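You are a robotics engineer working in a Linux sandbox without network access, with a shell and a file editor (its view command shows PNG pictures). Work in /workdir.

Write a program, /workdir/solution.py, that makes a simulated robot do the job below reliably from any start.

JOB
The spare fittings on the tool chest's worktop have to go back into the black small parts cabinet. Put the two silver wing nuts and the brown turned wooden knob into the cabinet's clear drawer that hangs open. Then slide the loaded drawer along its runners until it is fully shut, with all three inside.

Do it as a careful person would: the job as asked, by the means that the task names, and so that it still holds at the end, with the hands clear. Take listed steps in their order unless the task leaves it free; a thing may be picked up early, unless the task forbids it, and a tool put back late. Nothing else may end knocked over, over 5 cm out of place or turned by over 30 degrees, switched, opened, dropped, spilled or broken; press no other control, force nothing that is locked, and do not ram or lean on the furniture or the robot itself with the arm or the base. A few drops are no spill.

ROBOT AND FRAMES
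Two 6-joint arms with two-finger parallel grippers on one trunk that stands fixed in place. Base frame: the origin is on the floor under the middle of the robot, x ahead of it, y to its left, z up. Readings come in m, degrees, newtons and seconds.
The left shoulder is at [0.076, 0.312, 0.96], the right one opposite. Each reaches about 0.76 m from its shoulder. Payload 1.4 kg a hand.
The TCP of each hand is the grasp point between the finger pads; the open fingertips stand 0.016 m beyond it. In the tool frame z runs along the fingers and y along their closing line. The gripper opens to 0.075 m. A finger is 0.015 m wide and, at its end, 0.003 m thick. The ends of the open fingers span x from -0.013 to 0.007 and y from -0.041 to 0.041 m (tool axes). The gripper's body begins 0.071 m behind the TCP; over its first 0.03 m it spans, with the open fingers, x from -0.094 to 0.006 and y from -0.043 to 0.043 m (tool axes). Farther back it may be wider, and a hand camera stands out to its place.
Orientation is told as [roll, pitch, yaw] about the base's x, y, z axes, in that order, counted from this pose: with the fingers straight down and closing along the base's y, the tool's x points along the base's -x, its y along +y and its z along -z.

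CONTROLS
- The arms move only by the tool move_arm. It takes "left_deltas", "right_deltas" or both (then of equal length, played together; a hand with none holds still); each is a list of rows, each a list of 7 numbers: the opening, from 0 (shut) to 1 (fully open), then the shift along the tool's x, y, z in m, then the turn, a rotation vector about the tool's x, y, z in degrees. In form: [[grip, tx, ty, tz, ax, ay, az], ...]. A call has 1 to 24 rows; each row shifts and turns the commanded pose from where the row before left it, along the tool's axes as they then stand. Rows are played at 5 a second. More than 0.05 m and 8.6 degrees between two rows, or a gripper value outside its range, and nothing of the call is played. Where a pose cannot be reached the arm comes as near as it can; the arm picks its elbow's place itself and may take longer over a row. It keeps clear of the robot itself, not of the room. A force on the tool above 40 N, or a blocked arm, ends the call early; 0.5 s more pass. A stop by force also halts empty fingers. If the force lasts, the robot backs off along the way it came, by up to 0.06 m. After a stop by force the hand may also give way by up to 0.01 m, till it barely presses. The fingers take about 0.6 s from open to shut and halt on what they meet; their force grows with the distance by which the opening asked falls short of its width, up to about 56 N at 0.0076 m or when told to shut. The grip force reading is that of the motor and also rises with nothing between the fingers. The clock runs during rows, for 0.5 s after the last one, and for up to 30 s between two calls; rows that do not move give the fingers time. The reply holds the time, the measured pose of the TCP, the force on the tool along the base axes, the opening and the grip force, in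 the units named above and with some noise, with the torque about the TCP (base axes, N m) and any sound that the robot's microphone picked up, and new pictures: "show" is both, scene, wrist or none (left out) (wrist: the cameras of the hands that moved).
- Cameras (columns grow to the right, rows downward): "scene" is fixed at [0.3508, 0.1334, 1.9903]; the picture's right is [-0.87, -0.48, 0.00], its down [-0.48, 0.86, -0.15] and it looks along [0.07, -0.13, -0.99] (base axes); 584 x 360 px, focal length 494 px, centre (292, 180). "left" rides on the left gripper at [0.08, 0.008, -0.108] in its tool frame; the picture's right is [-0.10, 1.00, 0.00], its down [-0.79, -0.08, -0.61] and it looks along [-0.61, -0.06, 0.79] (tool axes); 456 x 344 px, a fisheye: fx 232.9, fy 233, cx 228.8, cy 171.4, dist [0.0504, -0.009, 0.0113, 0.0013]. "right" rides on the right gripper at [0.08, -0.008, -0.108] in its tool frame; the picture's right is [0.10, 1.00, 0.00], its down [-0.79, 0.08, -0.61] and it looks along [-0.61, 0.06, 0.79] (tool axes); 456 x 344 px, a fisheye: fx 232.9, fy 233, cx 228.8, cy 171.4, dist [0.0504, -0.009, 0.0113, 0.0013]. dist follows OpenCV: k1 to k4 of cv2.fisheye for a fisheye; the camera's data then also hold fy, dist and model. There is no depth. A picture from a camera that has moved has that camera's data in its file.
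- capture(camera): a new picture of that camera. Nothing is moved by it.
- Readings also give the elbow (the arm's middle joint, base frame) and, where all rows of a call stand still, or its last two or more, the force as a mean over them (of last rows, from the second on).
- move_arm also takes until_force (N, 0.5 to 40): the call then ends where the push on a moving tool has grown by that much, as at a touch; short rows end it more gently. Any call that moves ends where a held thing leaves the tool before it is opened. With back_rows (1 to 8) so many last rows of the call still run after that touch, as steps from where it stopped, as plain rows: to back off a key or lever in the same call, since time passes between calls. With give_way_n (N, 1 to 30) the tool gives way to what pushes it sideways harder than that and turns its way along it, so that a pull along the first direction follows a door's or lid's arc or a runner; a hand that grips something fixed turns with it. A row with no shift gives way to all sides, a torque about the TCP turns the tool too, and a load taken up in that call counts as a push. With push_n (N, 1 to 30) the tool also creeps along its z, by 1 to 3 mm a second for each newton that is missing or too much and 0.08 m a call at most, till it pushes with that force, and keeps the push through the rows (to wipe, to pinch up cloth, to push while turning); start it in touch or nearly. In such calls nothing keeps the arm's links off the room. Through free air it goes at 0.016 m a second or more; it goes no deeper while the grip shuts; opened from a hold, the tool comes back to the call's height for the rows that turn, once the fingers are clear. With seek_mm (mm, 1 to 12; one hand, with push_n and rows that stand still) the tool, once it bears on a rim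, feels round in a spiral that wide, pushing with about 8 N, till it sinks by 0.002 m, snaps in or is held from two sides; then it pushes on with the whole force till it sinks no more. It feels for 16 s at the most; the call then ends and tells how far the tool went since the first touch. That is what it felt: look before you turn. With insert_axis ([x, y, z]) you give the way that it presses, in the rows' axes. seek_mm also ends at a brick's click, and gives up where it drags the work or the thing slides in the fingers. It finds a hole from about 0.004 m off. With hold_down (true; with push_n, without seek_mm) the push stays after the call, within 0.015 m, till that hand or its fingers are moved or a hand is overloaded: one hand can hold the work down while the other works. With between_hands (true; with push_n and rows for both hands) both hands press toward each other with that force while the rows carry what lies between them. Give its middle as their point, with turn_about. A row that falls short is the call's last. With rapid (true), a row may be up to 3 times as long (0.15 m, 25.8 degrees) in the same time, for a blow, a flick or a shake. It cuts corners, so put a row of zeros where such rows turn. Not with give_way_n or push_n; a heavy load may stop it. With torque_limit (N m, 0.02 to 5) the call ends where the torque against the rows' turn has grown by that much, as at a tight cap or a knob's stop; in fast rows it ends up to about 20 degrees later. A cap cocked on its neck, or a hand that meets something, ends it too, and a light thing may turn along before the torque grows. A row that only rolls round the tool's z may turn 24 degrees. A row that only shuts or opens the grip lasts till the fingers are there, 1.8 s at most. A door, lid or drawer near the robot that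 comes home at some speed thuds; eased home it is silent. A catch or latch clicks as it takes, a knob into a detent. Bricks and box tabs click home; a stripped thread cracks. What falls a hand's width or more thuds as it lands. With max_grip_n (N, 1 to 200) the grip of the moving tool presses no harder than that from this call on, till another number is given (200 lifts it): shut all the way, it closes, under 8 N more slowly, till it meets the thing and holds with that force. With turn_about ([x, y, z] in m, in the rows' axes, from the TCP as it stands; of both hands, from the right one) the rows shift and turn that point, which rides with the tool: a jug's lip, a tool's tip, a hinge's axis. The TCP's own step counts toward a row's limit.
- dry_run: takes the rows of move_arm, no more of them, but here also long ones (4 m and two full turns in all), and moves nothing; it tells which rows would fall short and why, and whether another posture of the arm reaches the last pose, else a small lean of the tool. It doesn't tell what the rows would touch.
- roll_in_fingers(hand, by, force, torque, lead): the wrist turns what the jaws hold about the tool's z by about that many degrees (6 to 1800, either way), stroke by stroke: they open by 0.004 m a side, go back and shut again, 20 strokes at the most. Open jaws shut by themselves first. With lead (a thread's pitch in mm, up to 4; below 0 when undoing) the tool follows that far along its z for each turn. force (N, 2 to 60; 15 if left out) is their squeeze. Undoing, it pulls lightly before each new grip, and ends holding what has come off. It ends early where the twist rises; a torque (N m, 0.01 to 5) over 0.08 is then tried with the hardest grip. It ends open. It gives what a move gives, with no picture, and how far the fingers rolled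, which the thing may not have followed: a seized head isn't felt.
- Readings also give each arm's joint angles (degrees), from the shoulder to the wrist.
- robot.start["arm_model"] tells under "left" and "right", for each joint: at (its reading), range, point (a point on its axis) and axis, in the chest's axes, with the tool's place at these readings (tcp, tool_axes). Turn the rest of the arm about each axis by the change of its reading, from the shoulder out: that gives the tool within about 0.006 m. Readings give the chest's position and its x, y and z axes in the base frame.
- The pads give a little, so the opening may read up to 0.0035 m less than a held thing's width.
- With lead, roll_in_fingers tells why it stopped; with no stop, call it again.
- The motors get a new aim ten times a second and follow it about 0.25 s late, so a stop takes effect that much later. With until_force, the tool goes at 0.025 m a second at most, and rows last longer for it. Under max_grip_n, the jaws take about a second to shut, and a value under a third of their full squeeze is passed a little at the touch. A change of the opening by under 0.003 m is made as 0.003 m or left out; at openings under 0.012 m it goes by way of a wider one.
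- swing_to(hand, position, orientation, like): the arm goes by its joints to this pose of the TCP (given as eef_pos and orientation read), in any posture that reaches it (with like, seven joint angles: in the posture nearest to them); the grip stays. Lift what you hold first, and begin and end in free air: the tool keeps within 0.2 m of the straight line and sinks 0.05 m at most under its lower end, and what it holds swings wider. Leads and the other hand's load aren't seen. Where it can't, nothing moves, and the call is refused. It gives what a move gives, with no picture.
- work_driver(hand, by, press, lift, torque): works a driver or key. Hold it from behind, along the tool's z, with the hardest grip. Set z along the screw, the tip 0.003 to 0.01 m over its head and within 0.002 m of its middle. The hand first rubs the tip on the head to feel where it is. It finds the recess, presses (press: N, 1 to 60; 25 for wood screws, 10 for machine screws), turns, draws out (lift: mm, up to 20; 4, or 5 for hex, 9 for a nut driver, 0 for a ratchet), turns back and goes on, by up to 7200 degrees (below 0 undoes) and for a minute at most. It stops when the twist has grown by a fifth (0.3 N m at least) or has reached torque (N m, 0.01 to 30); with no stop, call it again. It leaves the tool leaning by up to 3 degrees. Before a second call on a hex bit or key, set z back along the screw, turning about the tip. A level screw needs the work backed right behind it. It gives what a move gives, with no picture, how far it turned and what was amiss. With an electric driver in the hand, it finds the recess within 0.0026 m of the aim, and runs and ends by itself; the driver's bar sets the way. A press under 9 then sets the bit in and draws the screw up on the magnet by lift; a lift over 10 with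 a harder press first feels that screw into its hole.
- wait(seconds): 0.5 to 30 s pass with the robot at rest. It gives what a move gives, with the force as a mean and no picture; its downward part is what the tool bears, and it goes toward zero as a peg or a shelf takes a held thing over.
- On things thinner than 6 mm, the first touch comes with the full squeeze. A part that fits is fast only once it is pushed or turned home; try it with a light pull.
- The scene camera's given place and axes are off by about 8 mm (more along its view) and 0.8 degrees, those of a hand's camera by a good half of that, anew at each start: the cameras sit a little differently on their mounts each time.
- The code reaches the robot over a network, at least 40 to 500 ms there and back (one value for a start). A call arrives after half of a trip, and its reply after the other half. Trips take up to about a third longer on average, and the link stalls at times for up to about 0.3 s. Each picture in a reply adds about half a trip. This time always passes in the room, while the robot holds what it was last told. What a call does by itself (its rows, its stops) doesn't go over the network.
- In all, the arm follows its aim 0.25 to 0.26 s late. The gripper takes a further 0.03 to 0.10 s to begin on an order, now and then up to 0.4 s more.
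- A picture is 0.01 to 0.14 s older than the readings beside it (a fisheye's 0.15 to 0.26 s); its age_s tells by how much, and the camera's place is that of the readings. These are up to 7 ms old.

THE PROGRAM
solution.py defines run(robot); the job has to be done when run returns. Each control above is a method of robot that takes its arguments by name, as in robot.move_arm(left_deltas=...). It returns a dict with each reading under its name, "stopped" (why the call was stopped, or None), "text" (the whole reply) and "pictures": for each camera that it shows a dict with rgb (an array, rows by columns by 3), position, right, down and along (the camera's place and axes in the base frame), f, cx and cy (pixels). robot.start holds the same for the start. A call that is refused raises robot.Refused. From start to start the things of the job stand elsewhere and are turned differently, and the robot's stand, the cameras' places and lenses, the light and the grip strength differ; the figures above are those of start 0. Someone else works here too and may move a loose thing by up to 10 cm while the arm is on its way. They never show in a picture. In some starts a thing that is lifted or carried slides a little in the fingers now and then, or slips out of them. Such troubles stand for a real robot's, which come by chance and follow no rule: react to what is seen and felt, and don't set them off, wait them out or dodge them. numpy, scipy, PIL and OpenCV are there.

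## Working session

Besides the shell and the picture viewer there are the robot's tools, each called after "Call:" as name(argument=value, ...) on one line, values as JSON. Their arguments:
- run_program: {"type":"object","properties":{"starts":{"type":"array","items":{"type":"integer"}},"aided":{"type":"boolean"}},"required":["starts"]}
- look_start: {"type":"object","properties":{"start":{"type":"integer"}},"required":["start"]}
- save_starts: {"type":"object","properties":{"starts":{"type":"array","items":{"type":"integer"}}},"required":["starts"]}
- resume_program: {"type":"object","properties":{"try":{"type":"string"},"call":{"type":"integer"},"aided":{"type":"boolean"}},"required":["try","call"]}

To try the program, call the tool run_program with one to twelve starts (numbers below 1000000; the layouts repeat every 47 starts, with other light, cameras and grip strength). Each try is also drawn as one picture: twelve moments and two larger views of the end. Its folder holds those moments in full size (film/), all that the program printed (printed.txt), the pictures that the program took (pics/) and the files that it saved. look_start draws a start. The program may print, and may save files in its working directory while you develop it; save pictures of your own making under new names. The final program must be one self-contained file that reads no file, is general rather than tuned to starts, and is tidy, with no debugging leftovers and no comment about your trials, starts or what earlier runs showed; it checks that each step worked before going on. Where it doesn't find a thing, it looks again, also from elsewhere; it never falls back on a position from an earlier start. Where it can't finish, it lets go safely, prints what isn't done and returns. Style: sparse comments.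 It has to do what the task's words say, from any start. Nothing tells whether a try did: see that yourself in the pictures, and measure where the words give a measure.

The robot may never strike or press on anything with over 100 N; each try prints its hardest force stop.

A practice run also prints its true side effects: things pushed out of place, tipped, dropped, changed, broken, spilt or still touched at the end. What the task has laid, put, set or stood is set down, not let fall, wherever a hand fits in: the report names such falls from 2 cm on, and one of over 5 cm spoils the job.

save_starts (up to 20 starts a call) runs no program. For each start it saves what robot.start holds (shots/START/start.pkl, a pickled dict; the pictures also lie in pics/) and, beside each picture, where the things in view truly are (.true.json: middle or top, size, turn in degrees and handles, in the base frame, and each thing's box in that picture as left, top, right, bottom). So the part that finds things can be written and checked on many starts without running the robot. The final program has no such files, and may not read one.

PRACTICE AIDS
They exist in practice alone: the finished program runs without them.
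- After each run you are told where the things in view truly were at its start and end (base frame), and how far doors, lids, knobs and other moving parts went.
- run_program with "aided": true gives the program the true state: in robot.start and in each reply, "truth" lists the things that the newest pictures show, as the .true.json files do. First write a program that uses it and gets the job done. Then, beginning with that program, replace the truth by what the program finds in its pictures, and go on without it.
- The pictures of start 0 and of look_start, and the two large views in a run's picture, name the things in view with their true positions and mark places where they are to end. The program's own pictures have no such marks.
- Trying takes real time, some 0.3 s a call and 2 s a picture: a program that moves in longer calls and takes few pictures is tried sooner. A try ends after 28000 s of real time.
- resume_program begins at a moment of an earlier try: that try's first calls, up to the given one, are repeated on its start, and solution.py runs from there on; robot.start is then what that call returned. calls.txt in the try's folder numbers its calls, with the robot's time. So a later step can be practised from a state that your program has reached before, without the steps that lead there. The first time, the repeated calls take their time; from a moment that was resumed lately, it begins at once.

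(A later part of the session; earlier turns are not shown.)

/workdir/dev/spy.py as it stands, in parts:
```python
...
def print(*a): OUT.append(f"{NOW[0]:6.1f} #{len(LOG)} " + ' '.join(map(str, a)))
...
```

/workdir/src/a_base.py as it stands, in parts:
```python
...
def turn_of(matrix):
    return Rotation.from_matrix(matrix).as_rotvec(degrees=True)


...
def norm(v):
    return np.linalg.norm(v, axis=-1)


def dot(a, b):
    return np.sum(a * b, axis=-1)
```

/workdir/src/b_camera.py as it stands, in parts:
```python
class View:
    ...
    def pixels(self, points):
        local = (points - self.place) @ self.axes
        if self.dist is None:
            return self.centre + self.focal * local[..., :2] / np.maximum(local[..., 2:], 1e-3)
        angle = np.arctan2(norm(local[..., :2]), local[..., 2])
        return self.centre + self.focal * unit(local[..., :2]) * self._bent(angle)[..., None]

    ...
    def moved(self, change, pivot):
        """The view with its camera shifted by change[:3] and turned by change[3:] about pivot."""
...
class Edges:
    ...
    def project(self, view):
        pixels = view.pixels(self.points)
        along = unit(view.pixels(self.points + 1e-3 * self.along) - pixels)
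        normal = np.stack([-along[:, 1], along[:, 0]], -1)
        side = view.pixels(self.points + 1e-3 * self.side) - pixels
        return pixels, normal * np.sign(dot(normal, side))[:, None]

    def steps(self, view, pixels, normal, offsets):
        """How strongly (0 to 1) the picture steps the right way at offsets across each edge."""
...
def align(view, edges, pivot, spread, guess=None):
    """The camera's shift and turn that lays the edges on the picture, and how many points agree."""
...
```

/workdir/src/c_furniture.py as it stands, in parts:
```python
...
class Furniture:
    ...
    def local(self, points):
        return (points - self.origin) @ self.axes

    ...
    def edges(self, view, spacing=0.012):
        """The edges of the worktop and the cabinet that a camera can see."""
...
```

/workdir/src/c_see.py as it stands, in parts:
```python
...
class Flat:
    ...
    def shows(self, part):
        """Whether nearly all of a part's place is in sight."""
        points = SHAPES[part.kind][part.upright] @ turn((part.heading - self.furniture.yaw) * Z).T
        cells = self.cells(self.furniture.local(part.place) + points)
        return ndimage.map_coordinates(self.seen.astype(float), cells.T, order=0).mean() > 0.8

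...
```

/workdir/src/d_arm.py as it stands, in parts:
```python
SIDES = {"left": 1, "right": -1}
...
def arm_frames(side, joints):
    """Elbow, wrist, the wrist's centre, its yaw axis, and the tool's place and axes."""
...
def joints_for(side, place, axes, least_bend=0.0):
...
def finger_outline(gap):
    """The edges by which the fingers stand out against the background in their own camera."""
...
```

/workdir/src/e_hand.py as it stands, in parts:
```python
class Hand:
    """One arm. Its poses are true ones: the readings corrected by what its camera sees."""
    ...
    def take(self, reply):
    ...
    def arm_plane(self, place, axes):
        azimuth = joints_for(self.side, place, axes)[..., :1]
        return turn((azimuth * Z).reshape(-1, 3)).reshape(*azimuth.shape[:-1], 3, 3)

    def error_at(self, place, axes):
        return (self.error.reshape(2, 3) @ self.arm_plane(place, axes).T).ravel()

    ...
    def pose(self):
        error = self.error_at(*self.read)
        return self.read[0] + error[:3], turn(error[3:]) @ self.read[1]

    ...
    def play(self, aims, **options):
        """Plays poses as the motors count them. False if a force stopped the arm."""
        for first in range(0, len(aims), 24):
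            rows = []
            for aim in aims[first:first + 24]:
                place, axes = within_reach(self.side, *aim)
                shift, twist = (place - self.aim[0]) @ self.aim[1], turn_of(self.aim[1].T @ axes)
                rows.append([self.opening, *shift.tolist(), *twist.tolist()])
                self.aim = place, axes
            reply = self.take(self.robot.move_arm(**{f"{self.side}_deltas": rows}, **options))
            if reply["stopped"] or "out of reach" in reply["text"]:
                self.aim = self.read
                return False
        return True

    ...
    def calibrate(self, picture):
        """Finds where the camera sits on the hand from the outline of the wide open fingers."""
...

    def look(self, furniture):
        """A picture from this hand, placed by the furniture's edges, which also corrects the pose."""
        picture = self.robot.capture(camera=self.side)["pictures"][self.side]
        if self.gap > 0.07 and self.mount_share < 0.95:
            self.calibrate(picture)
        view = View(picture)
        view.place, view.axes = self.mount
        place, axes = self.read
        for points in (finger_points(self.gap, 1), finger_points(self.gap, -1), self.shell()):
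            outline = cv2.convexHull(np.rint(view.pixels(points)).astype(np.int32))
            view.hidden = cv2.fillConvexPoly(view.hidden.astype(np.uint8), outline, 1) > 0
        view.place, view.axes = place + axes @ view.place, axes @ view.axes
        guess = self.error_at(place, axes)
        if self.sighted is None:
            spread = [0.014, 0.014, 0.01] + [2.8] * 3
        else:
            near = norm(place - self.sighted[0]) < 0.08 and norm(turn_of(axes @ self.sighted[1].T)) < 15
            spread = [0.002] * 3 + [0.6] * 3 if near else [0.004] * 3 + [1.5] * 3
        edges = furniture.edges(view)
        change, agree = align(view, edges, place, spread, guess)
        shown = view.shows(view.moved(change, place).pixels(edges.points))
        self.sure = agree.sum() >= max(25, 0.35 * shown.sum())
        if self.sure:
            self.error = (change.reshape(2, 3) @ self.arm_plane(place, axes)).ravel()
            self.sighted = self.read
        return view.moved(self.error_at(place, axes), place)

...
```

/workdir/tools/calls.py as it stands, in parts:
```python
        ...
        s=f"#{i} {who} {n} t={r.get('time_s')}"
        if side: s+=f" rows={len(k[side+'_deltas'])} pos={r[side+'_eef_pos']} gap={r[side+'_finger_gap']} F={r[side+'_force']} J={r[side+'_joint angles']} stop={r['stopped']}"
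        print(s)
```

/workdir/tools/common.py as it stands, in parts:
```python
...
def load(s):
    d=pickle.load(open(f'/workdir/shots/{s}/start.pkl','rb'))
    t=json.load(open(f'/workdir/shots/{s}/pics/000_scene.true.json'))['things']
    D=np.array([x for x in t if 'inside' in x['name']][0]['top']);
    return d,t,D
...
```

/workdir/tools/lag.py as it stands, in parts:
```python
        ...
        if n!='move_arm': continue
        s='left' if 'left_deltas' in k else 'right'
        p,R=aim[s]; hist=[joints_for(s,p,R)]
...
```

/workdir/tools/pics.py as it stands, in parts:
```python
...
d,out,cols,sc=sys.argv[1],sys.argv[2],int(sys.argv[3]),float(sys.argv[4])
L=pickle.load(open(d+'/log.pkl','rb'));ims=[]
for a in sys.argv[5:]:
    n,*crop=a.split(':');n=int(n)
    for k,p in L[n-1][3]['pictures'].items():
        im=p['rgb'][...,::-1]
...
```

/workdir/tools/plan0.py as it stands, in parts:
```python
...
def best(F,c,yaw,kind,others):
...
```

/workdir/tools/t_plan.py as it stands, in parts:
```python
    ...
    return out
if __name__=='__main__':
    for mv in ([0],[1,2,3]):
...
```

View /workdir/v/a.png

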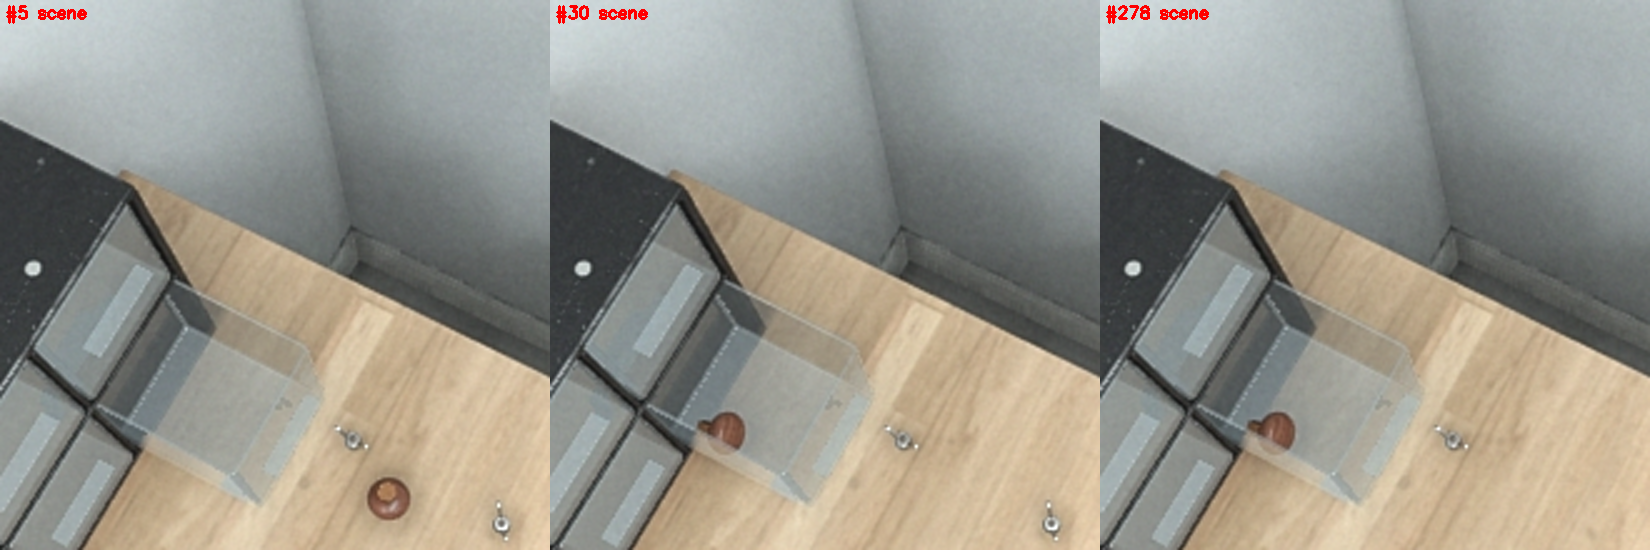

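View /workdir/v/b.png

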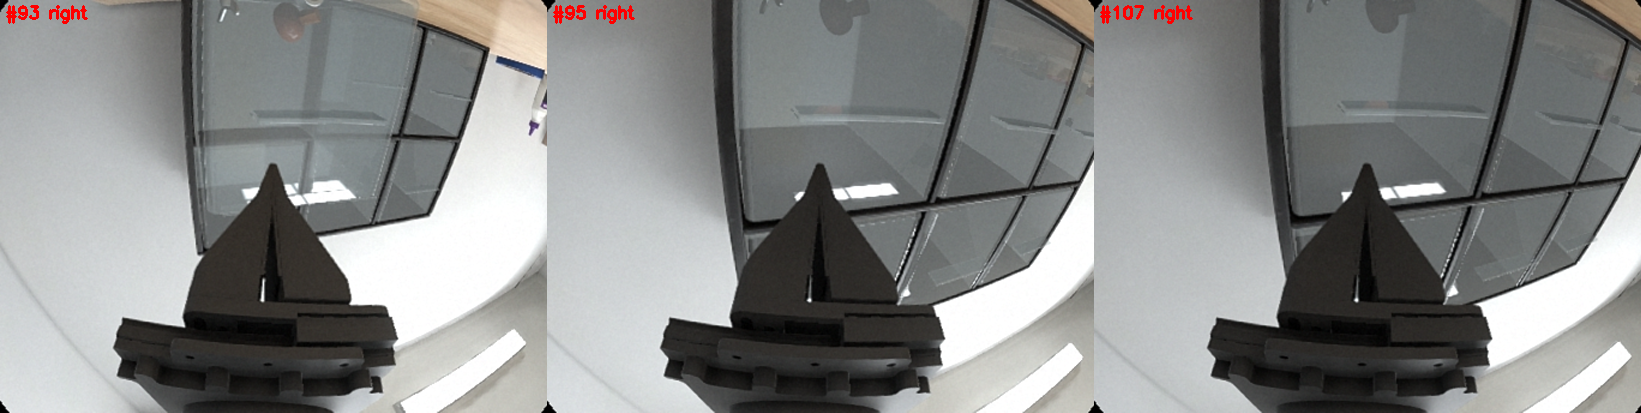

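```bash
cd /workdir; cat > tools/replay.py <<'EOF'
"""replays a logged run through the current code as long as the calls are of the same kind"""
import pickle,sys,glob,numpy as np,cv2
src=''.join(open(f).read() for f in sorted(glob.glob('/workdir/src/[a-g]_*.py')));exec(src)
np.set_printoptions(precision=4,suppress=True,linewidth=200)
def start_of(d):
    return pickle.load(open(f"/workdir/shots/{int(d.split('start')[1].strip('/'))}/start.pkl",'rb'))
class R:
    class Refused(Exception): pass
    def __init__(s,start): s.start=start
    def capture(s,camera): return s.pic
def looks(d):
    L=pickle.load(open(d+'/log.pkl','rb'));V=pickle.load(open(d+'/views.pkl','rb'))
    r=R(start_of(d));H={s:Hand(r,s) for s in SIDES}
    f=object.__new__(Furniture);f.__dict__.update(V[0]['furniture'])
    for s in H: H[s].calibrate(r.start['pictures'][s])
    for i,(who,n,k,rep) in enumerate(L,1):
        if n=='move_arm': H['left' if 'left_deltas' in k else 'right'].take(rep)
        if n=='capture' and k['camera']!='scene':
            r.pic=rep;h=H[k['camera']];v=h.look(f);yield i,h,v,f
def overlay(h,v,f,sc=2):
    im=cv2.resize(v.rgb[...,::-1],None,fx=sc,fy=sc,interpolation=cv2.INTER_CUBIC)
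    im=(255*(im/255.)**0.6).astype(np.uint8)
    P=lambda q:tuple(np.rint((q+0.5)*sc-0.5).astype(int).tolist())
    for q in v.pixels(f.edges(v).points): cv2.circle(im,P(q),1,(0,0,255),-1)
    p,a=h.pose
    for q in v.pixels(p+finger_outline(h.gap).points@a.T): cv2.circle(im,P(q),1,(0,255,0),-1)
    return im
if __name__=='__main__':
    ims=[]
    for i,h,v,f in looks(sys.argv[1]):
        if str(i) in sys.argv[3:]:
            ims.append(overlay(h,v,f));print(i,f.local(h.pose[0]),f.local(v.place),h.mount[0],h.error)
    cv2.imwrite(sys.argv[2],np.hstack(ims))
EOF
python3 tools/replay.py runs/011_start11 v/a.png 93 95; for s in 42 35 8 43; do tail -7 runs/011_start$s/out.txt | grep -v "^.*Done" | cut -c1-120; grep furniture runs/011_start$s/out.txt | cut -c1-70; done
```

```text
93 [-0.1731 -0.1605  0.1146] [-0.2788 -0.1944  0.0483] [ 0.073  -0.0057 -0.1066] [ 0.005  -0.0078 -0.0149  0.1204  5.575  -2.0078]
95 [-0.0323 -0.1597  0.1217] [-0.1377 -0.1945  0.0553] [ 0.073  -0.0057 -0.1066] [ 0.0073 -0.0062 -0.0153 -0.3065  5.8678 -1.8409]
 199.4 #100 change 0.43678504 0.009371586
 199.4 #100 MISSING {'nut': 0, 'knob': 0} out 0.125
 204.8 #102   look right sure [597, -48, 986] err [5, -4, -10] [-1.5  3.2 -1. ]
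 211.3 #105   look right sure [739, -40, 988] err [7, -1, -12] [-1.4  3.1 -0.5]
 216.7 #110 heard click
 225.0 #114 PUSHED True 0.0010000000000000009
  29.0 #11 furniture [773, 119, 870] -0.0013529347676667462 -0.129 0.1
 177.6 #83 change 0.6766136 0.009211782
 177.6 #83 MISSING {'nut': 0, 'knob': 0} out 0.125
 184.1 #85   look right sure [576, -48, 991] err [-19, 14, 5] [ 0.3 -2.4 -0.2]
 194.0 #90   look right sure [713, -37, 992] err [-21, 18, 7] [ 0.6 -1.7 -0.1]
 203.5 #97 heard click
 212.3 #101 PUSHED True 0.0030000000000000027
  32.0 #11 furniture [748, 124, 870] 1.4360905647694433 -0.129 0.125 [
 145.3 #79 change 0.7510839 0.012254296
 145.3 #79 MISSING {'nut': 0, 'knob': 0} out 0.123
 150.5 #81   look right sure [594, -46, 992] err [-5, 4, -4] [-1.3  0.8 -2.1]
 157.2 #84   look right sure [732, -43, 986] err [-4, 4, -5] [-1.3  1.  -1.8]
 161.2 #88 heard click
 169.3 #92 PUSHED True -0.0
  28.6 #11 furniture [769, 116, 870] -0.7581608741162338 -0.129 0.123 
 151.3 #80 change 0.6510713 0.014742066
 151.3 #80 MISSING {'nut': 0, 'knob': 0} out 0.124
 159.6 #83   look left sure [596, 23, 986] err [6, 0, -13] [-3.6  2.7  0.6]
 165.3 #85   look left sure [734, 19, 984] err [7, -2, -16] [-3.4  2.6  0. ]
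 170.8 #90 heard click
 181.4 #95 PUSHED True -0.0
  28.9 #11 furniture [770, 115, 870] -0.3026385042266357 -0.129 0.124 
```

View /workdir/v/a.png

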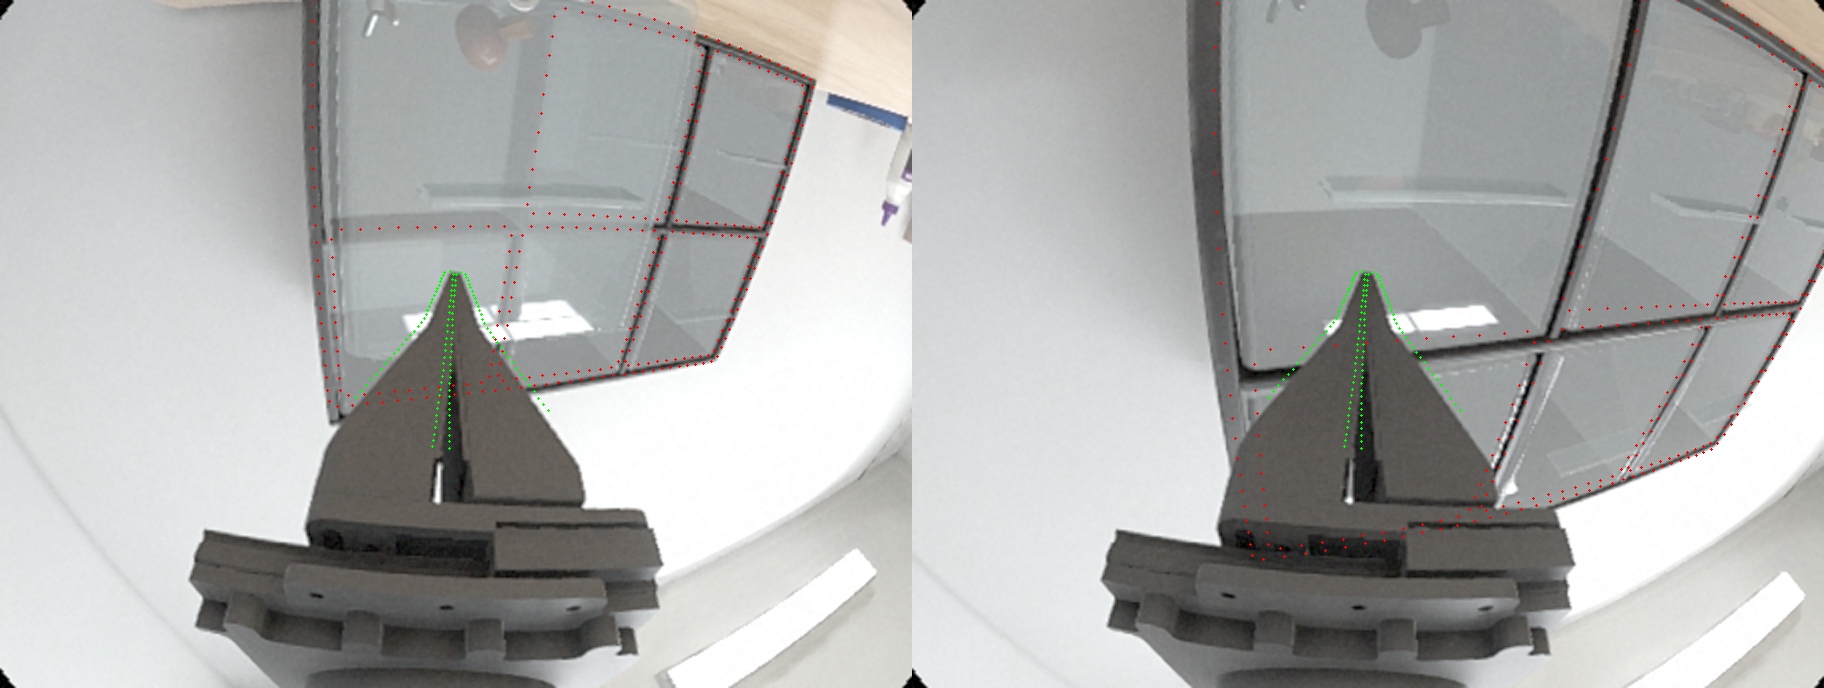

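```bash
cd /workdir; cat > tools/t_look.py <<'EOF'
import sys;sys.path.insert(0,'/workdir/tools')
from replay import *
for d in sys.argv[1:]:
    print(d)
    for i,h,v,f in looks(d):
        place,axes=h.read;e=f.edges(v)
        def q(v):
            px,n=e.project(v);t=e.steps(v,px,n,np.arange(-0.8,0.81,0.2)).max(1);return t.sum(),(t>0.3).sum(),v.shows(px).sum()
        p=h.pose[0];best=(q(v),np.zeros(6))
        for sp in ([0.008]*3+[2.]*3,[0.015]*3+[3.]*3):
            c,ag=align(v,e,p,sp);c2,_=align(v,e,p,[0.006]*3+[1.5]*3,c)
            for c in (c,c2):
                s=q(v.moved(c,p))
                if s[0]>best[0][0]: best=s,c
        s0=q(v);c=best[1]
        if norm(c[:3])>0.004 or not h.sure: print('  ',i,h.side,h.sure,np.round(f.local(p)*1000),'now',np.round(s0),'best',np.round(best[0]),np.round(c[:3]*1000),c[3:].round(1),'err',np.round(h.error[:3]*1000),h.error[3:].round(1))
EOF
time python3 tools/t_look.py runs/011_start{11,42,35,8,43} runs/010_start{6,17}
```

```text
runs/011_start11
   13 right True [-319. -233.   97.] now [ 68. 103. 137.] best [ 71. 106. 140.] [ 4. -1.  5.] [-0.5  0.5  0.5] err [ -1. -17.  -9.] [-1.3  3.4 -0.2]
   16 right True [-321. -231.   50.] now [ 57.  87. 124.] best [ 60.  90. 128.] [ 4. -2.  5.] [-0.2  0.8  0.7] err [ -2. -17.  -8.] [-1.3  3.3 -0.3]
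   22 right True [-128. -259.  127.] now [122. 154. 251.] best [148. 199. 249.] [ 8.  9. -3.] [ 0.8 -0.2  0.4] err [ -1. -16. -10.] [-1.2  5.4 -0.9]
   24 right True [-132. -267.  112.] now [102. 114. 247.] best [131. 167. 244.] [ 7. 11. -3.] [ 0.9 -0.1  0.2] err [ -1. -15. -10.] [-1.4  5.6 -0.6]
   27 right False [-107. -269.   72.] now [ 80. 102. 250.] best [110. 158. 248.] [ 8. 11. -3.] [ 1.  -0.1  0.3] err [ -1. -15. -10.] [-1.4  5.6 -0.6]
   37 right True [ -65. -124.  212.] now [110. 150. 209.] best [139. 183. 202.] [12.  6. -5.] [ 1.2 -0.9  1.6] err [  2. -11. -17.] [-0.5  6.5 -2.1]
   73 right False [-321. -227.   80.] now [ 17.  27. 105.] best [ 59. 104. 122.] [  2. -12.  12.] [ 0.3 -3.1  2.6] err [  2. -11. -17.] [-0.5  6.5 -2.1]
   76 right False [-326. -225.   47.] now [16. 27. 92.] best [ 58.  99. 116.] [ 4. -9. 13.] [ 0.3 -2.4  2.5] err [  2. -11. -17.] [-0.5  6.5 -2.1]
   83 right False [ -68. -127.  195.] now [ 54.  72. 218.] best [106. 145. 209.] [10.  9. -3.] [ 0.8 -0.6  1.8] err [  2. -11. -17.] [-0.5  6.5 -2.1]
   93 right True [-173. -160.  115.] now [152. 200. 273.] best [171. 223. 270.] [11.  1. -7.] [ 0.8 -0.8  1.3] err [  5.  -8. -15.] [ 0.1  5.6 -2. ]
   95 right True [ -32. -160.  122.] now [107. 146. 198.] best [133. 177. 194.] [ 7.  5. -6.] [ 1.1 -0.8  0.8] err [  7.  -6. -15.] [-0.3  5.9 -1.8]
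   103 right True [ -49. -167.  117.] now [119. 166. 201.] best [137. 185. 200.] [ 8. -0. -4.] [ 0.8 -0.4  1.2] err [  8.  -8. -16.] [-0.3  5.8 -2.1]
   107 right True [ -35. -163.  123.] now [118. 157. 199.] best [134. 181. 197.] [ 5.  8. -6.] [ 1.  -0.6  0.4] err [  8.  -9. -16.] [-0.3  5.7 -1.6]
   115 right True [ -52. -164.  117.] now [123. 172. 216.] best [146. 195. 212.] [ 6.  3. -4.] [ 0.7 -0.5  0.7] err [  8.  -9. -16.] [-0.1  5.7 -1.9]
   117 right True [ -34. -162.  122.] now [119. 162. 198.] best [134. 178. 195.] [ 6.  8. -4.] [ 0.7 -0.5  0.5] err [  8.  -9. -16.] [-0.1  5.6 -1.5]
runs/011_start42
   22 right True [ -63. -130.  200.] now [127. 172. 226.] best [134. 177. 226.] [ 1.  0. -7.] [ 0.7 -0.9  0.1] err [ 5. -5. -8.] [-1.8  3.4 -0.5]
   32 left True [-220. -113.  103.] now [ 60.  93. 114.] best [ 65.  98. 118.] [1. 9. 1.] [-0.6  0.3 -2.2] err [  3.   5. -10.] [-0.5  4.6  2.1]
   50 right True [ -73. -123.  193.] now [130. 163. 225.] best [137. 187. 225.] [-0.  0. -4.] [ 0.5 -0.3 -0.1] err [ 5. -1. -8.] [-1.8  3.3 -0.1]
runs/011_start35
   7 left True [-330.  131.  211.] now [149. 222. 239.] best [150. 224. 240.] [-4. -4. -0.] [ 0.2 -0.3  0.7] err [-25.  -3.  13.] [ 0.8 -3.7  0.3]
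   13 left True [-349.   70.   78.] now [ 66. 100. 128.] best [ 79. 128. 128.] [  2. -10.  -5.] [-0.1 -0.8  1.6] err [-24.  -4.  10.] [ 0.4 -2.6 -1.3]
   16 left True [-344.   73.   47.] now [ 57.  87. 111.] best [ 70. 115. 111.] [ -0. -12.  -6.] [-0.2 -1.   1.8] err [-24.  -5.  10.] [ 0.5 -2.6 -1.7]
   26 left False [ -67. -125.  194.] now [22. 33. 87.] best [50. 74. 95.] [-4. -3.  4.] [ 0.8 -1.4  2.9] err [-24.  -5.  10.] [ 0.5 -2.6 -1.7]
   48 left True [ -90. -128.  203.] now [ 53.  77. 100.] best [57. 87. 99.] [1. 0. 5.] [ 0.3  1.1 -0.3] err [-26.  -8.  12.] [ 2.  -4.5  0.4]
   59 left True [-214. -103.  127.] now [140. 205. 245.] best [148. 216. 247.] [ 2. -8.  1.] [0.1 0.3 1.2] err [-25. -14.  11.] [ 0.8 -3.2 -0.8]
   64 left True [-187.  -93.   68.] now [115. 169. 207.] best [127. 190. 210.] [-1. -7. -0.] [ 0.3 -0.   0.7] err [-25. -14.  12.] [ 0.7 -3.1 -0.8]
   85 right True [-176. -168.  121.] now [157. 202. 254.] best [160. 212. 255.] [-4. -2.  1.] [-0.   0.2 -0.4] err [-19.  14.   5.] [ 0.3 -2.4 -0.2]
   90 right True [ -39. -160.  122.] now [138. 181. 227.] best [148. 195. 231.] [-4. -3.  2.] [-0.3  0.1 -0.6] err [-21.  18.   7.] [ 0.6 -1.7 -0.1]
runs/011_start8
   13 left True [-394.   18.   95.] now [ 48.  81. 100.] best [ 50.  83. 100.] [ 2.  1. -4.] [-0.7  0.3 -0.3] err [-5. -1.  5.] [ 0.7 -1.7 -1.9]
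runs/011_start43
   35 left True [-224.  -51.   71.] now [ 56.  74. 130.] best [ 67.  98. 131.] [9. 1. 1.] [1.  1.6 1.3] err [-0.  3. -1.] [-1.1  2.2  3.4]
   38 left True [-228.  -59.   52.] now [ 48.  64. 112.] best [ 51.  68. 112.] [-1. -4.  1.] [0.8 0.3 0.8] err [-1.  3. -1.] [-1.   2.4  3.6]
runs/010_start6
   12 right False [-196. -280.  135.] now [27. 29. 76.] best [36. 52. 79.] [ 4.  6. -0.] [ 0.  -0.2 -0.2] err [-1. -7. -6.] [-1.9  2.7 -0.8]
   15 right True [-186. -273.   77.] now [20. 33. 48.] best [26. 43. 51.] [ 4.  4. -1.] [-0.7 -0.3 -0.8] err [-0. -4. -5.] [-1.5  2.4 -0. ]
   22 right True [ -62. -128.  208.] now [135. 187. 233.] best [141. 193. 228.] [ 2.  1. -6.] [ 1.1 -0.5  0.1] err [ 6. -1. -9.] [-1.1  4.  -2. ]
   52 right True [-176. -118.   73.] now [105. 143. 211.] best [109. 145. 213.] [ 0. -5.  0.] [-0.1  0.   0.4] err [ 4. -2. -5.] [-1.3  2.8 -1.4]
   59 right False [-159. -105.   54.] now [ 60.  69. 183.] best [ 80.  94. 181.] [-0. -4. -5.] [ 0.4 -0.4  0.9] err [ 4. -2. -5.] [-1.3  2.8 -1.4]
   68 right True [-168. -115.   67.] now [105. 141. 204.] best [110. 146. 207.] [ 2. -3.  2.] [-0.3  0.3  0.6] err [ 4. -2. -2.] [-1.3  1.6 -1.4]
runs/010_start17
   12 left True [-269.  -72.   99.] now [ 94. 128. 131.] best [100. 133. 133.] [-6. -7. -2.] [ 0.6 -0.8  1. ] err [-11.   5.   8.] [ 0.1 -1.5  1.3]
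   15 left True [-253.  -62.   45.] now [59. 76. 91.] best [72. 96. 94.] [-10.  -8.  -2.] [ 0.5 -1.2  1.1] err [-10.   4.   7.] [ 0.3 -1.4  0.8]
   25 left False [ -71. -129.  198.] now [10. 12. 93.] best [59. 87. 93.] [-11. -12.  -1.] [-2.  -0.6  0.6] err [-10.   4.   7.] [ 0.3 -1.4  0.8]
   50 left False [ -68. -128.  201.] now [27. 39. 99.] best [65. 91. 91.] [-4. -6.  6.] [-3.3 -0.2  0.2] err [-14.  -2.   1.] [ 1.2 -1.2  2.1]
   69 left True [ -82. -134.  204.] now [ 83. 109. 146.] best [108. 142. 149.] [-6. -3.  3.] [-0.8  1.  -0.5] err [-10.  -6.   6.] [-0.7 -3.5  3.4]
   80 left True [-183. -162.  118.] now [175. 230. 278.] best [182. 247. 278.] [-6.  3.  1.] [ 0.   0.3 -1.2] err [-10. -13.   8.] [-1.9 -4.6  3.1]
   84 left True [ -40. -164.  118.] now [ 63.  84. 122.] best [ 65.  92. 125.] [-4.  2. -1.] [-0.1 -0.2 -0.9] err [-12. -16.   8.] [-2.  -4.7  3. ]
real	0m26.353s
user	0m50.824s
sys	0m1.161s
```

```bash
cd /workdir; cat > tools/mkerr.py <<'EOF'
import sys;sys.path.insert(0,'/workdir/tools')
from replay import *
out=[]
for d in sys.argv[2:]:
    L=pickle.load(open(d+'/log.pkl','rb'))
    for i,h,v,f in looks(d):
        place,axes=h.read;e=f.edges(v)
        def q(v):
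            px,n=e.project(v);t=e.steps(v,px,n,np.arange(-0.8,0.81,0.2)).max(1);return t.sum(),(t>0.3).sum(),v.shows(px).sum()
        raw=object.__new__(View);raw.__dict__.update(v.__dict__);raw.place,raw.axes=place+axes@h.mount[0],axes@h.mount[1]
        g=h.error_at(place,axes);best=(q(v),g)
        for sp in ([0.004]*3+[1.]*3,[0.008]*3+[2.]*3,[0.015]*3+[3.]*3,[0.006]*3+[1.5]*3):
            c,ag=align(raw,e,place,sp,best[1]);c2,_=align(raw,e,place,[0.008]*3+[2]*3,c);c3,_=align(raw,e,place,[0.006]*3+[1.5]*3,c2)
            for c in (c,c2,c3):
                s=q(raw.moved(c,place))
                if s[0]>best[0][0]: best=s,c
        c=best[1];now=raw.moved(c,place);px,n=e.project(now);t=e.steps(now,px,n,np.arange(-0.8,0.81,0.2)).max(1)
        sc=np.array([1e-5]*3+[1e-3]*3)
        J=np.stack([dot(raw.moved(c+dd,place).pixels(e.points)-px,n) for dd in np.diag(sc)],-1)/sc
        info=J.T@(J*(0.5*t**2)[:,None])
        if best[0][1]>0.5*best[0][2]: h.error=(c.reshape(2,3)@h.arm_plane(place,axes)).ravel();h.sighted=h.read
        prev=next(r for _,n_,k,r in L[:i][::-1] if n_=='move_arm' and h.side+'_deltas' in k)
        out.append(dict(run=d,call=i,side=h.side,read=h.read,change=c,q=best[0],info=info,furn=(f.origin,f.yaw),force=h.force,J=prev[h.side+'_joint angles'],load=h.gap))
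pickle.dump(out,open(sys.argv[1],'wb'))
EOF
(OMP_NUM_THREADS=1 python3 tools/mkerr.py v/err1.pkl runs/011_start{11,42,35,8} &  OMP_NUM_THREADS=1 python3 tools/mkerr.py v/err2.pkl runs/011_start{43,29} runs/010_start{6,17}; wait)
cat > tools/t_model.py <<'EOF'
import sys;sys.path.insert(0,'/workdir/tools')
from replay import *
D=pickle.load(open('v/err1.pkl','rb'))+pickle.load(open('v/err2.pkl','rb'))
np.set_printoptions(precision=1,suppress=True,linewidth=220)
S=np.array([1000]*3+[1]*3)
for r in D:
    if r['run'].endswith(tuple(sys.argv[1:])):
        sd=np.sqrt(np.diag(np.linalg.inv(r['info']+np.diag(np.array([.02]*3+[4]*3)**-2.))))
        print(r['run'][-7:],r['call'],r['side'][0],joints_for(r['side'],*r['read']).round().astype(int),np.round(r['q']).astype(int),r['change']*S,'sd',sd*S)
EOF
python3 tools/t_model.py start11 start35
```

```text
start11 7 l [-5 81 66 68 -8 10] [147 205 219] [ 1.7 -5.3  2.7  3.6 -1.4 -0.6] sd [2.6 3.2 2.5 0.2 0.4 0.6]
start11 10 r [36 57 31 78 -9 12] [102 139 156] [  8.7 -13.7 -10.3  -3.7   2.9  -0.3] sd [2.7 3.6 4.6 0.3 0.9 0.5]
start11 13 r [ 27  56  47  87  10 -51] [ 72 107 139] [ 13.3 -17.   -0.8  -3.6   3.3   0.6] sd [2.7 1.3 3.1 0.4 0.4 0.4]
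start11 16 r [ 27  56  57  78  11 -51] [ 62  94 128] [ 13.3 -17.8   1.3  -3.5   3.5   0.7] sd [2.7 1.  3.  0.4 0.4 0.4]
start11 22 r [17 45 35 49 -2  4] [148 201 249] [ 14.3  -5.7 -10.5  -2.3   4.8  -0.2] sd [1.8 0.8 1.5 0.2 0.3 0.2]
start11 24 r [16 48 44 42 -2  3] [131 168 245] [ 12.1  -3.7 -14.   -2.    4.7  -0.1] sd [2.  0.9 2.1 0.2 0.3 0.3]
start11 27 r [15 43 45 34 -1  2] [109 158 248] [ 12.3  -3.5 -14.   -1.8   4.8  -0.1] sd [1.9 0.6 1.7 0.2 0.4 0.3]
start11 37 r [25 37 28 14  0  2] [139 183 202] [ 18.2  -3.1 -21.4  -2.    4.7  -0.4] sd [0.6 0.3 0.4 0.1 0.3 0.2]
start11 48 l [-15  41  28  75 -36  44] [106 149 174] [10.6 -5.8  1.6  3.6 -2.7 -0.6] sd [0.7 1.3 0.6 0.2 0.1 0.4]
start11 51 l [-18  41  42  60 -36  41] [ 65 102 123] [ 9.2 -6.6 -0.5  3.  -3.4 -0.1] sd [1.6 2.1 0.7 0.3 0.2 0.7]
start11 61 l [-27  38  29  22   9  -5] [ 76 108 122] [ 8.1 -4.   1.9  3.7 -0.8  2.1] sd [0.7 0.8 1.1 0.2 0.6 0.3]
start11 73 r [ 29  54  46  87   4 -46] [ 59 104 122] [  9.9 -20.2  -3.2  -3.4   2.6   0.5] sd [2.8 1.1 3.9 0.6 0.5 0.3]
start11 76 r [ 29  56  56  79   5 -46] [ 59 103 116] [ 14.  -17.5   1.4  -3.8   3.5   0.6] sd [2.3 0.8 3.  0.4 0.4 0.3]
start11 83 r [24 38 32 12  2  0] [105 136 210] [ 16.2  -0.3 -17.4  -2.7   5.3  -0.1] sd [0.8 0.4 1.2 0.3 0.3 0.2]
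start11 93 r [ 28  59  96 -39 -10   1] [171 222 269] [ 20.5  -4.3 -21.7  -1.8   4.1  -0.5] sd [1.6 0.9 1.6 0.2 0.3 0.3]
start11 95 r [ 22  33  47 -17  -4   0] [133 180 194] [ 18.8   1.6 -20.9  -1.5   4.9  -0.4] sd [0.7 0.3 0.9 0.2 0.2 0.2]
start11 103 r [ 22  38  57 -20  -4   0] [147 198 211] [ 19.7  -2.2 -20.7  -1.6   4.9  -0.8] sd [0.8 0.3 0.9 0.2 0.2 0.2]
start11 107 r [ 22  34  49 -18  -4   1] [136 185 196] [ 18.2   2.  -21.5  -1.5   4.6  -0.7] sd [0.7 0.3 0.8 0.2 0.2 0.2]
start11 115 r [ 23  38  57 -20  -5   0] [149 199 212] [ 18.6  -1.9 -21.   -1.5   4.7  -0.9] sd [0.7 0.3 0.8 0.2 0.2 0.2]
start11 117 r [ 22  34  49 -17  -4   0] [135 181 195] [ 17.4   2.1 -21.2  -1.5   4.6  -0.9] sd [0.7 0.3 0.8 0.2 0.2 0.2]
start35 7 l [-6 88 73 68 -8 10] [150 225 240] [-30.4  -4.7  12.4   0.6  -4.1   1.1] sd [2.8 3.1 2.8 0.2 0.5 0.5]
start35 10 r [ 38  63  41  75 -10  14] [140 190 213] [-24.3   3.1   4.4   0.   -2.6  -0.2] sd [2.5 3.4 4.4 0.2 0.7 0.5]
start35 13 l [-19  57  58  88  -2  15] [ 79 130 128] [-22.4  -6.9   4.5  -0.5  -3.5   0.4] sd [1.6 1.8 3.6 0.5 0.7 0.3]
start35 16 l [-18  57  64  79  -2  15] [ 70 115 112] [-25.2  -9.4   2.9  -0.6  -3.9   0.2] sd [0.8 1.6 3.8 0.5 0.7 0.2]
start35 26 l [-26  34  28  16   2  -1] [39 54 97] [-30.4   0.8  11.6  -0.3  -6.5   3. ] sd [1.1 1.2 1.4 0.5 0.9 0.7]
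start35 35 l [-6 52 41 88 -8 25] [ 80 126 128] [-27.1  -2.1   6.8   0.4  -4.    0.6] sd [2.7 2.6 1.8 0.2 0.5 0.5]
start35 38 l [-8 49 49 76 -9 26] [52 81 79] [-27.3  -1.7   6.4   0.4  -4.    0.5] sd [3.  7.9 2.6 0.3 0.6 1.8]
start35 48 l [-26  38  29  23  -1  -1] [58 90 99] [-25.4   4.1  16.9   0.2  -4.1   0.1] sd [0.9 1.  1.3 0.3 0.8 0.5]
start35 59 l [-35  48  42  52  26 -24] [148 216 247] [-25.8  -5.4  12.1  -1.   -2.8   0.5] sd [2.  1.6 1.1 0.1 0.3 0.4]
start35 64 l [-33  44  50  39  26 -22] [127 189 209] [-29.3  -5.5  11.7  -0.9  -3.    0. ] sd [2.6 1.6 0.9 0.1 0.3 0.5]
start35 74 l [-26  39  29  21   0  -1] [57 88 97] [-31.9   2.3  15.3  -0.2  -3.2   0.8] sd [0.8 1.  1.6 0.3 0.9 0.6]
start35 85 r [ 26  61  94 -27  -4   2] [160 212 255] [-29.5   2.4   6.2   1.3  -1.8  -0.9] sd [1.8 1.2 2.2 0.3 0.3 0.3]
start35 90 r [20 33 44 -5  1  0] [149 195 233] [-30.3   6.4   8.3   1.   -1.5  -0.7] sd [1.  0.8 1.1 0.2 0.2 0.2]
```

```bash
cd /workdir; cat > tools/t_kf.py <<'EOF'
import sys;sys.path.insert(0,'/workdir/tools')
from replay import *
from scipy.optimize import minimize
D=sum((pickle.load(open(f,'rb')) for f in glob.glob('v/err?.pkl')),[])
D=[r for r in D if r['q'][1]>0.55*r['q'][2] and r['q'][1]>35]
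np.set_printoptions(precision=2,suppress=True,linewidth=220)
def jac(side,q):
    *_,p,a=arm_frames(side,q);*_,P,A=arm_frames(side,q+0.01*np.eye(6))
    return np.hstack([P-p,turn_of(A@a.T)]).T/0.01
for r in D:
    p,a=r['read'];q=joints_for(r['side'],p,a,5);r['q6']=q
    F=np.zeros((6,6));F[:3,:3]=np.eye(3);F[3:,3:]=np.eye(3);F[:3,3:]=np.cross(np.eye(3),p-r['furn'][0]).T*np.pi/180
    J=jac(r['side'],q)
    # absolute link slopes
    Js=J.copy();Js[:,1]=J[:,1]+J[:,2];Js[:,2]=J[:,3]-J[:,2];Js[:,3]=-J[:,3]
    c=np.cos(np.radians([q[1],q[1]-q[2],q[1]-q[2]-q[3]]))
    tq=np.array([c@[.5,.4,.2],c[1:]@[.4,.2]/.6,c[2]])
    G=J[:,1:4]*tq*[-1,1,1]
    T=np.zeros((6,6));T[:3,:3]=a;T[3:,3:]=a
    r['F'],r['A'],r['Jq']=F,np.hstack([J,G,T]),J
    r['R']=np.linalg.inv(r['info']+np.diag(np.array([.05]*3+[10]*3)**-2.))
names='fxy fz ftilt fyaw j0 j12 jw g tp tr np nr nq L infl wp wr'.split()
x0=np.log([.012,.003,.2,.8,.5,.5,2,.5,.002,.5,.002,.5,.2,40,1.5,.001,.2])
def run(x,off=(),show=False):
    v=dict(zip(names,np.exp(x)))
    for k in off: v[k]=1e-7
    nll=0;res=[]
    for name in sorted({r['run'] for r in D}):
        R=[r for r in D if r['run']==name];n=len(R)
        sf=np.array([v['fxy']]*2+[v['fz'],v['ftilt'],v['ftilt'],v['fyaw']]);sa=np.array([v['j0'],v['j12'],v['j12']]+[v['jw']]*3+[v['g']]*3+[v['tp']]*3+[v['tr']]*3)
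        F=np.vstack([r['F'] for r in R])*sf;A=np.vstack([r['A'] for r in R])*sa;Jq=np.vstack([r['Jq'] for r in R])*v['nq']
        same=np.array([[a['side']==b['side'] for b in R] for a in R]).astype(float);Q=np.array([r['q6'] for r in R])
        corr=same*np.exp(-norm(Q[:,None]-Q)/v['L']);one=np.ones((6,6))
        K=F@F.T+A@A.T*np.kron(same,one)+np.kron(corr,np.diag(np.array([v['np']]*3+[v['nr']]*3)**2))+Jq@Jq.T*np.kron(corr,one)
        for i,r in enumerate(R): K[6*i:6*i+6,6*i:6*i+6]+=r['R']*v['infl']**2+np.diag(np.array([v['wp']]*3+[v['wr']]*3)**2)
        y=np.concatenate([r['change'] for r in R]);Lc=np.linalg.cholesky(K);z=np.linalg.solve(Lc,y)
        m=(z.reshape(-1,6)**2).sum(1);nll+=(0.5*(8+6)*np.log1p(m/8)).sum()+np.log(np.diag(Lc)).sum()
        for i,r in enumerate(R):
            if i>1: res.append((Lc[6*i:6*i+6,6*i:6*i+6]@z[6*i:6*i+6])*([1000]*3+[1]*3))
    if show: print(round(nll,1),{k:float('%.2g'%w) for k,w in v.items()},'\n   pred err p50',np.percentile(np.abs(res),50,axis=0),'p90',np.percentile(np.abs(res),90,axis=0),'max',np.abs(res).max(0))
    return nll
for off in ((),('g','tp','tr','nq','ftilt','wp','wr'),('g','tp','tr','nq','ftilt','wp','wr','fyaw','j0','j12','jw')):
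    o=minimize(run,x0,args=(off,),method='L-BFGS-B',options=dict(maxiter=25));run(o.x,off,True)
EOF
time OMP_NUM_THREADS=1 python3 tools/t_kf.py
```

```text
-2679.5 {'fxy': 0.0095, 'fz': 0.00015, 'ftilt': 0.018, 'fyaw': 0.84, 'j0': 0.64, 'j12': 0.032, 'jw': 1.8, 'g': 0.034, 'tp': 0.0017, 'tr': 0.016, 'np': 0.0022, 'nr': 0.5, 'nq': 0.03, 'L': 170.0, 'infl': 0.17, 'wp': 0.00046, 'wr': 0.067} 
   pred err p50 [0.77 1.08 0.84 0.14 0.2  0.21] p90 [3.34 3.28 3.04 0.47 0.73 0.74] max [10.16  7.99  5.46  1.28  2.82  2.94]
-2673.2 {'fxy': 0.0099, 'fz': 0.00024, 'ftilt': 1e-07, 'fyaw': 0.86, 'j0': 0.7, 'j12': 0.22, 'jw': 1.8, 'g': 1e-07, 'tp': 1e-07, 'tr': 1e-07, 'np': 0.0023, 'nr': 0.47, 'nq': 1e-07, 'L': 73.0, 'infl': 0.0011, 'wp': 1e-07, 'wr': 1e-07} 
   pred err p50 [0.89 1.08 0.79 0.14 0.2  0.21] p90 [3.15 3.46 3.31 0.51 0.69 0.72] max [9.82 7.96 7.32 1.34 2.9  2.77]
-2448.0 {'fxy': 0.007, 'fz': 0.0013, 'ftilt': 1e-07, 'fyaw': 1e-07, 'j0': 1e-07, 'j12': 1e-07, 'jw': 1e-07, 'g': 1e-07, 'tp': 1e-07, 'tr': 1e-07, 'np': 0.0071, 'nr': 1.7, 'nq': 1e-07, 'L': 530.0, 'infl': 4.5e-05, 'wp': 1e-07, 'wr': 1e-07} 
   pred err p50 [0.99 1.32 0.98 0.19 0.22 0.26] p90 [5.27 3.86 4.72 1.22 1.07 1.2 ] max [12.64 12.77 13.09  2.9   3.1   3.07]
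real	0m9.395s
user	0m9.231s
sys	0m0.051s
```

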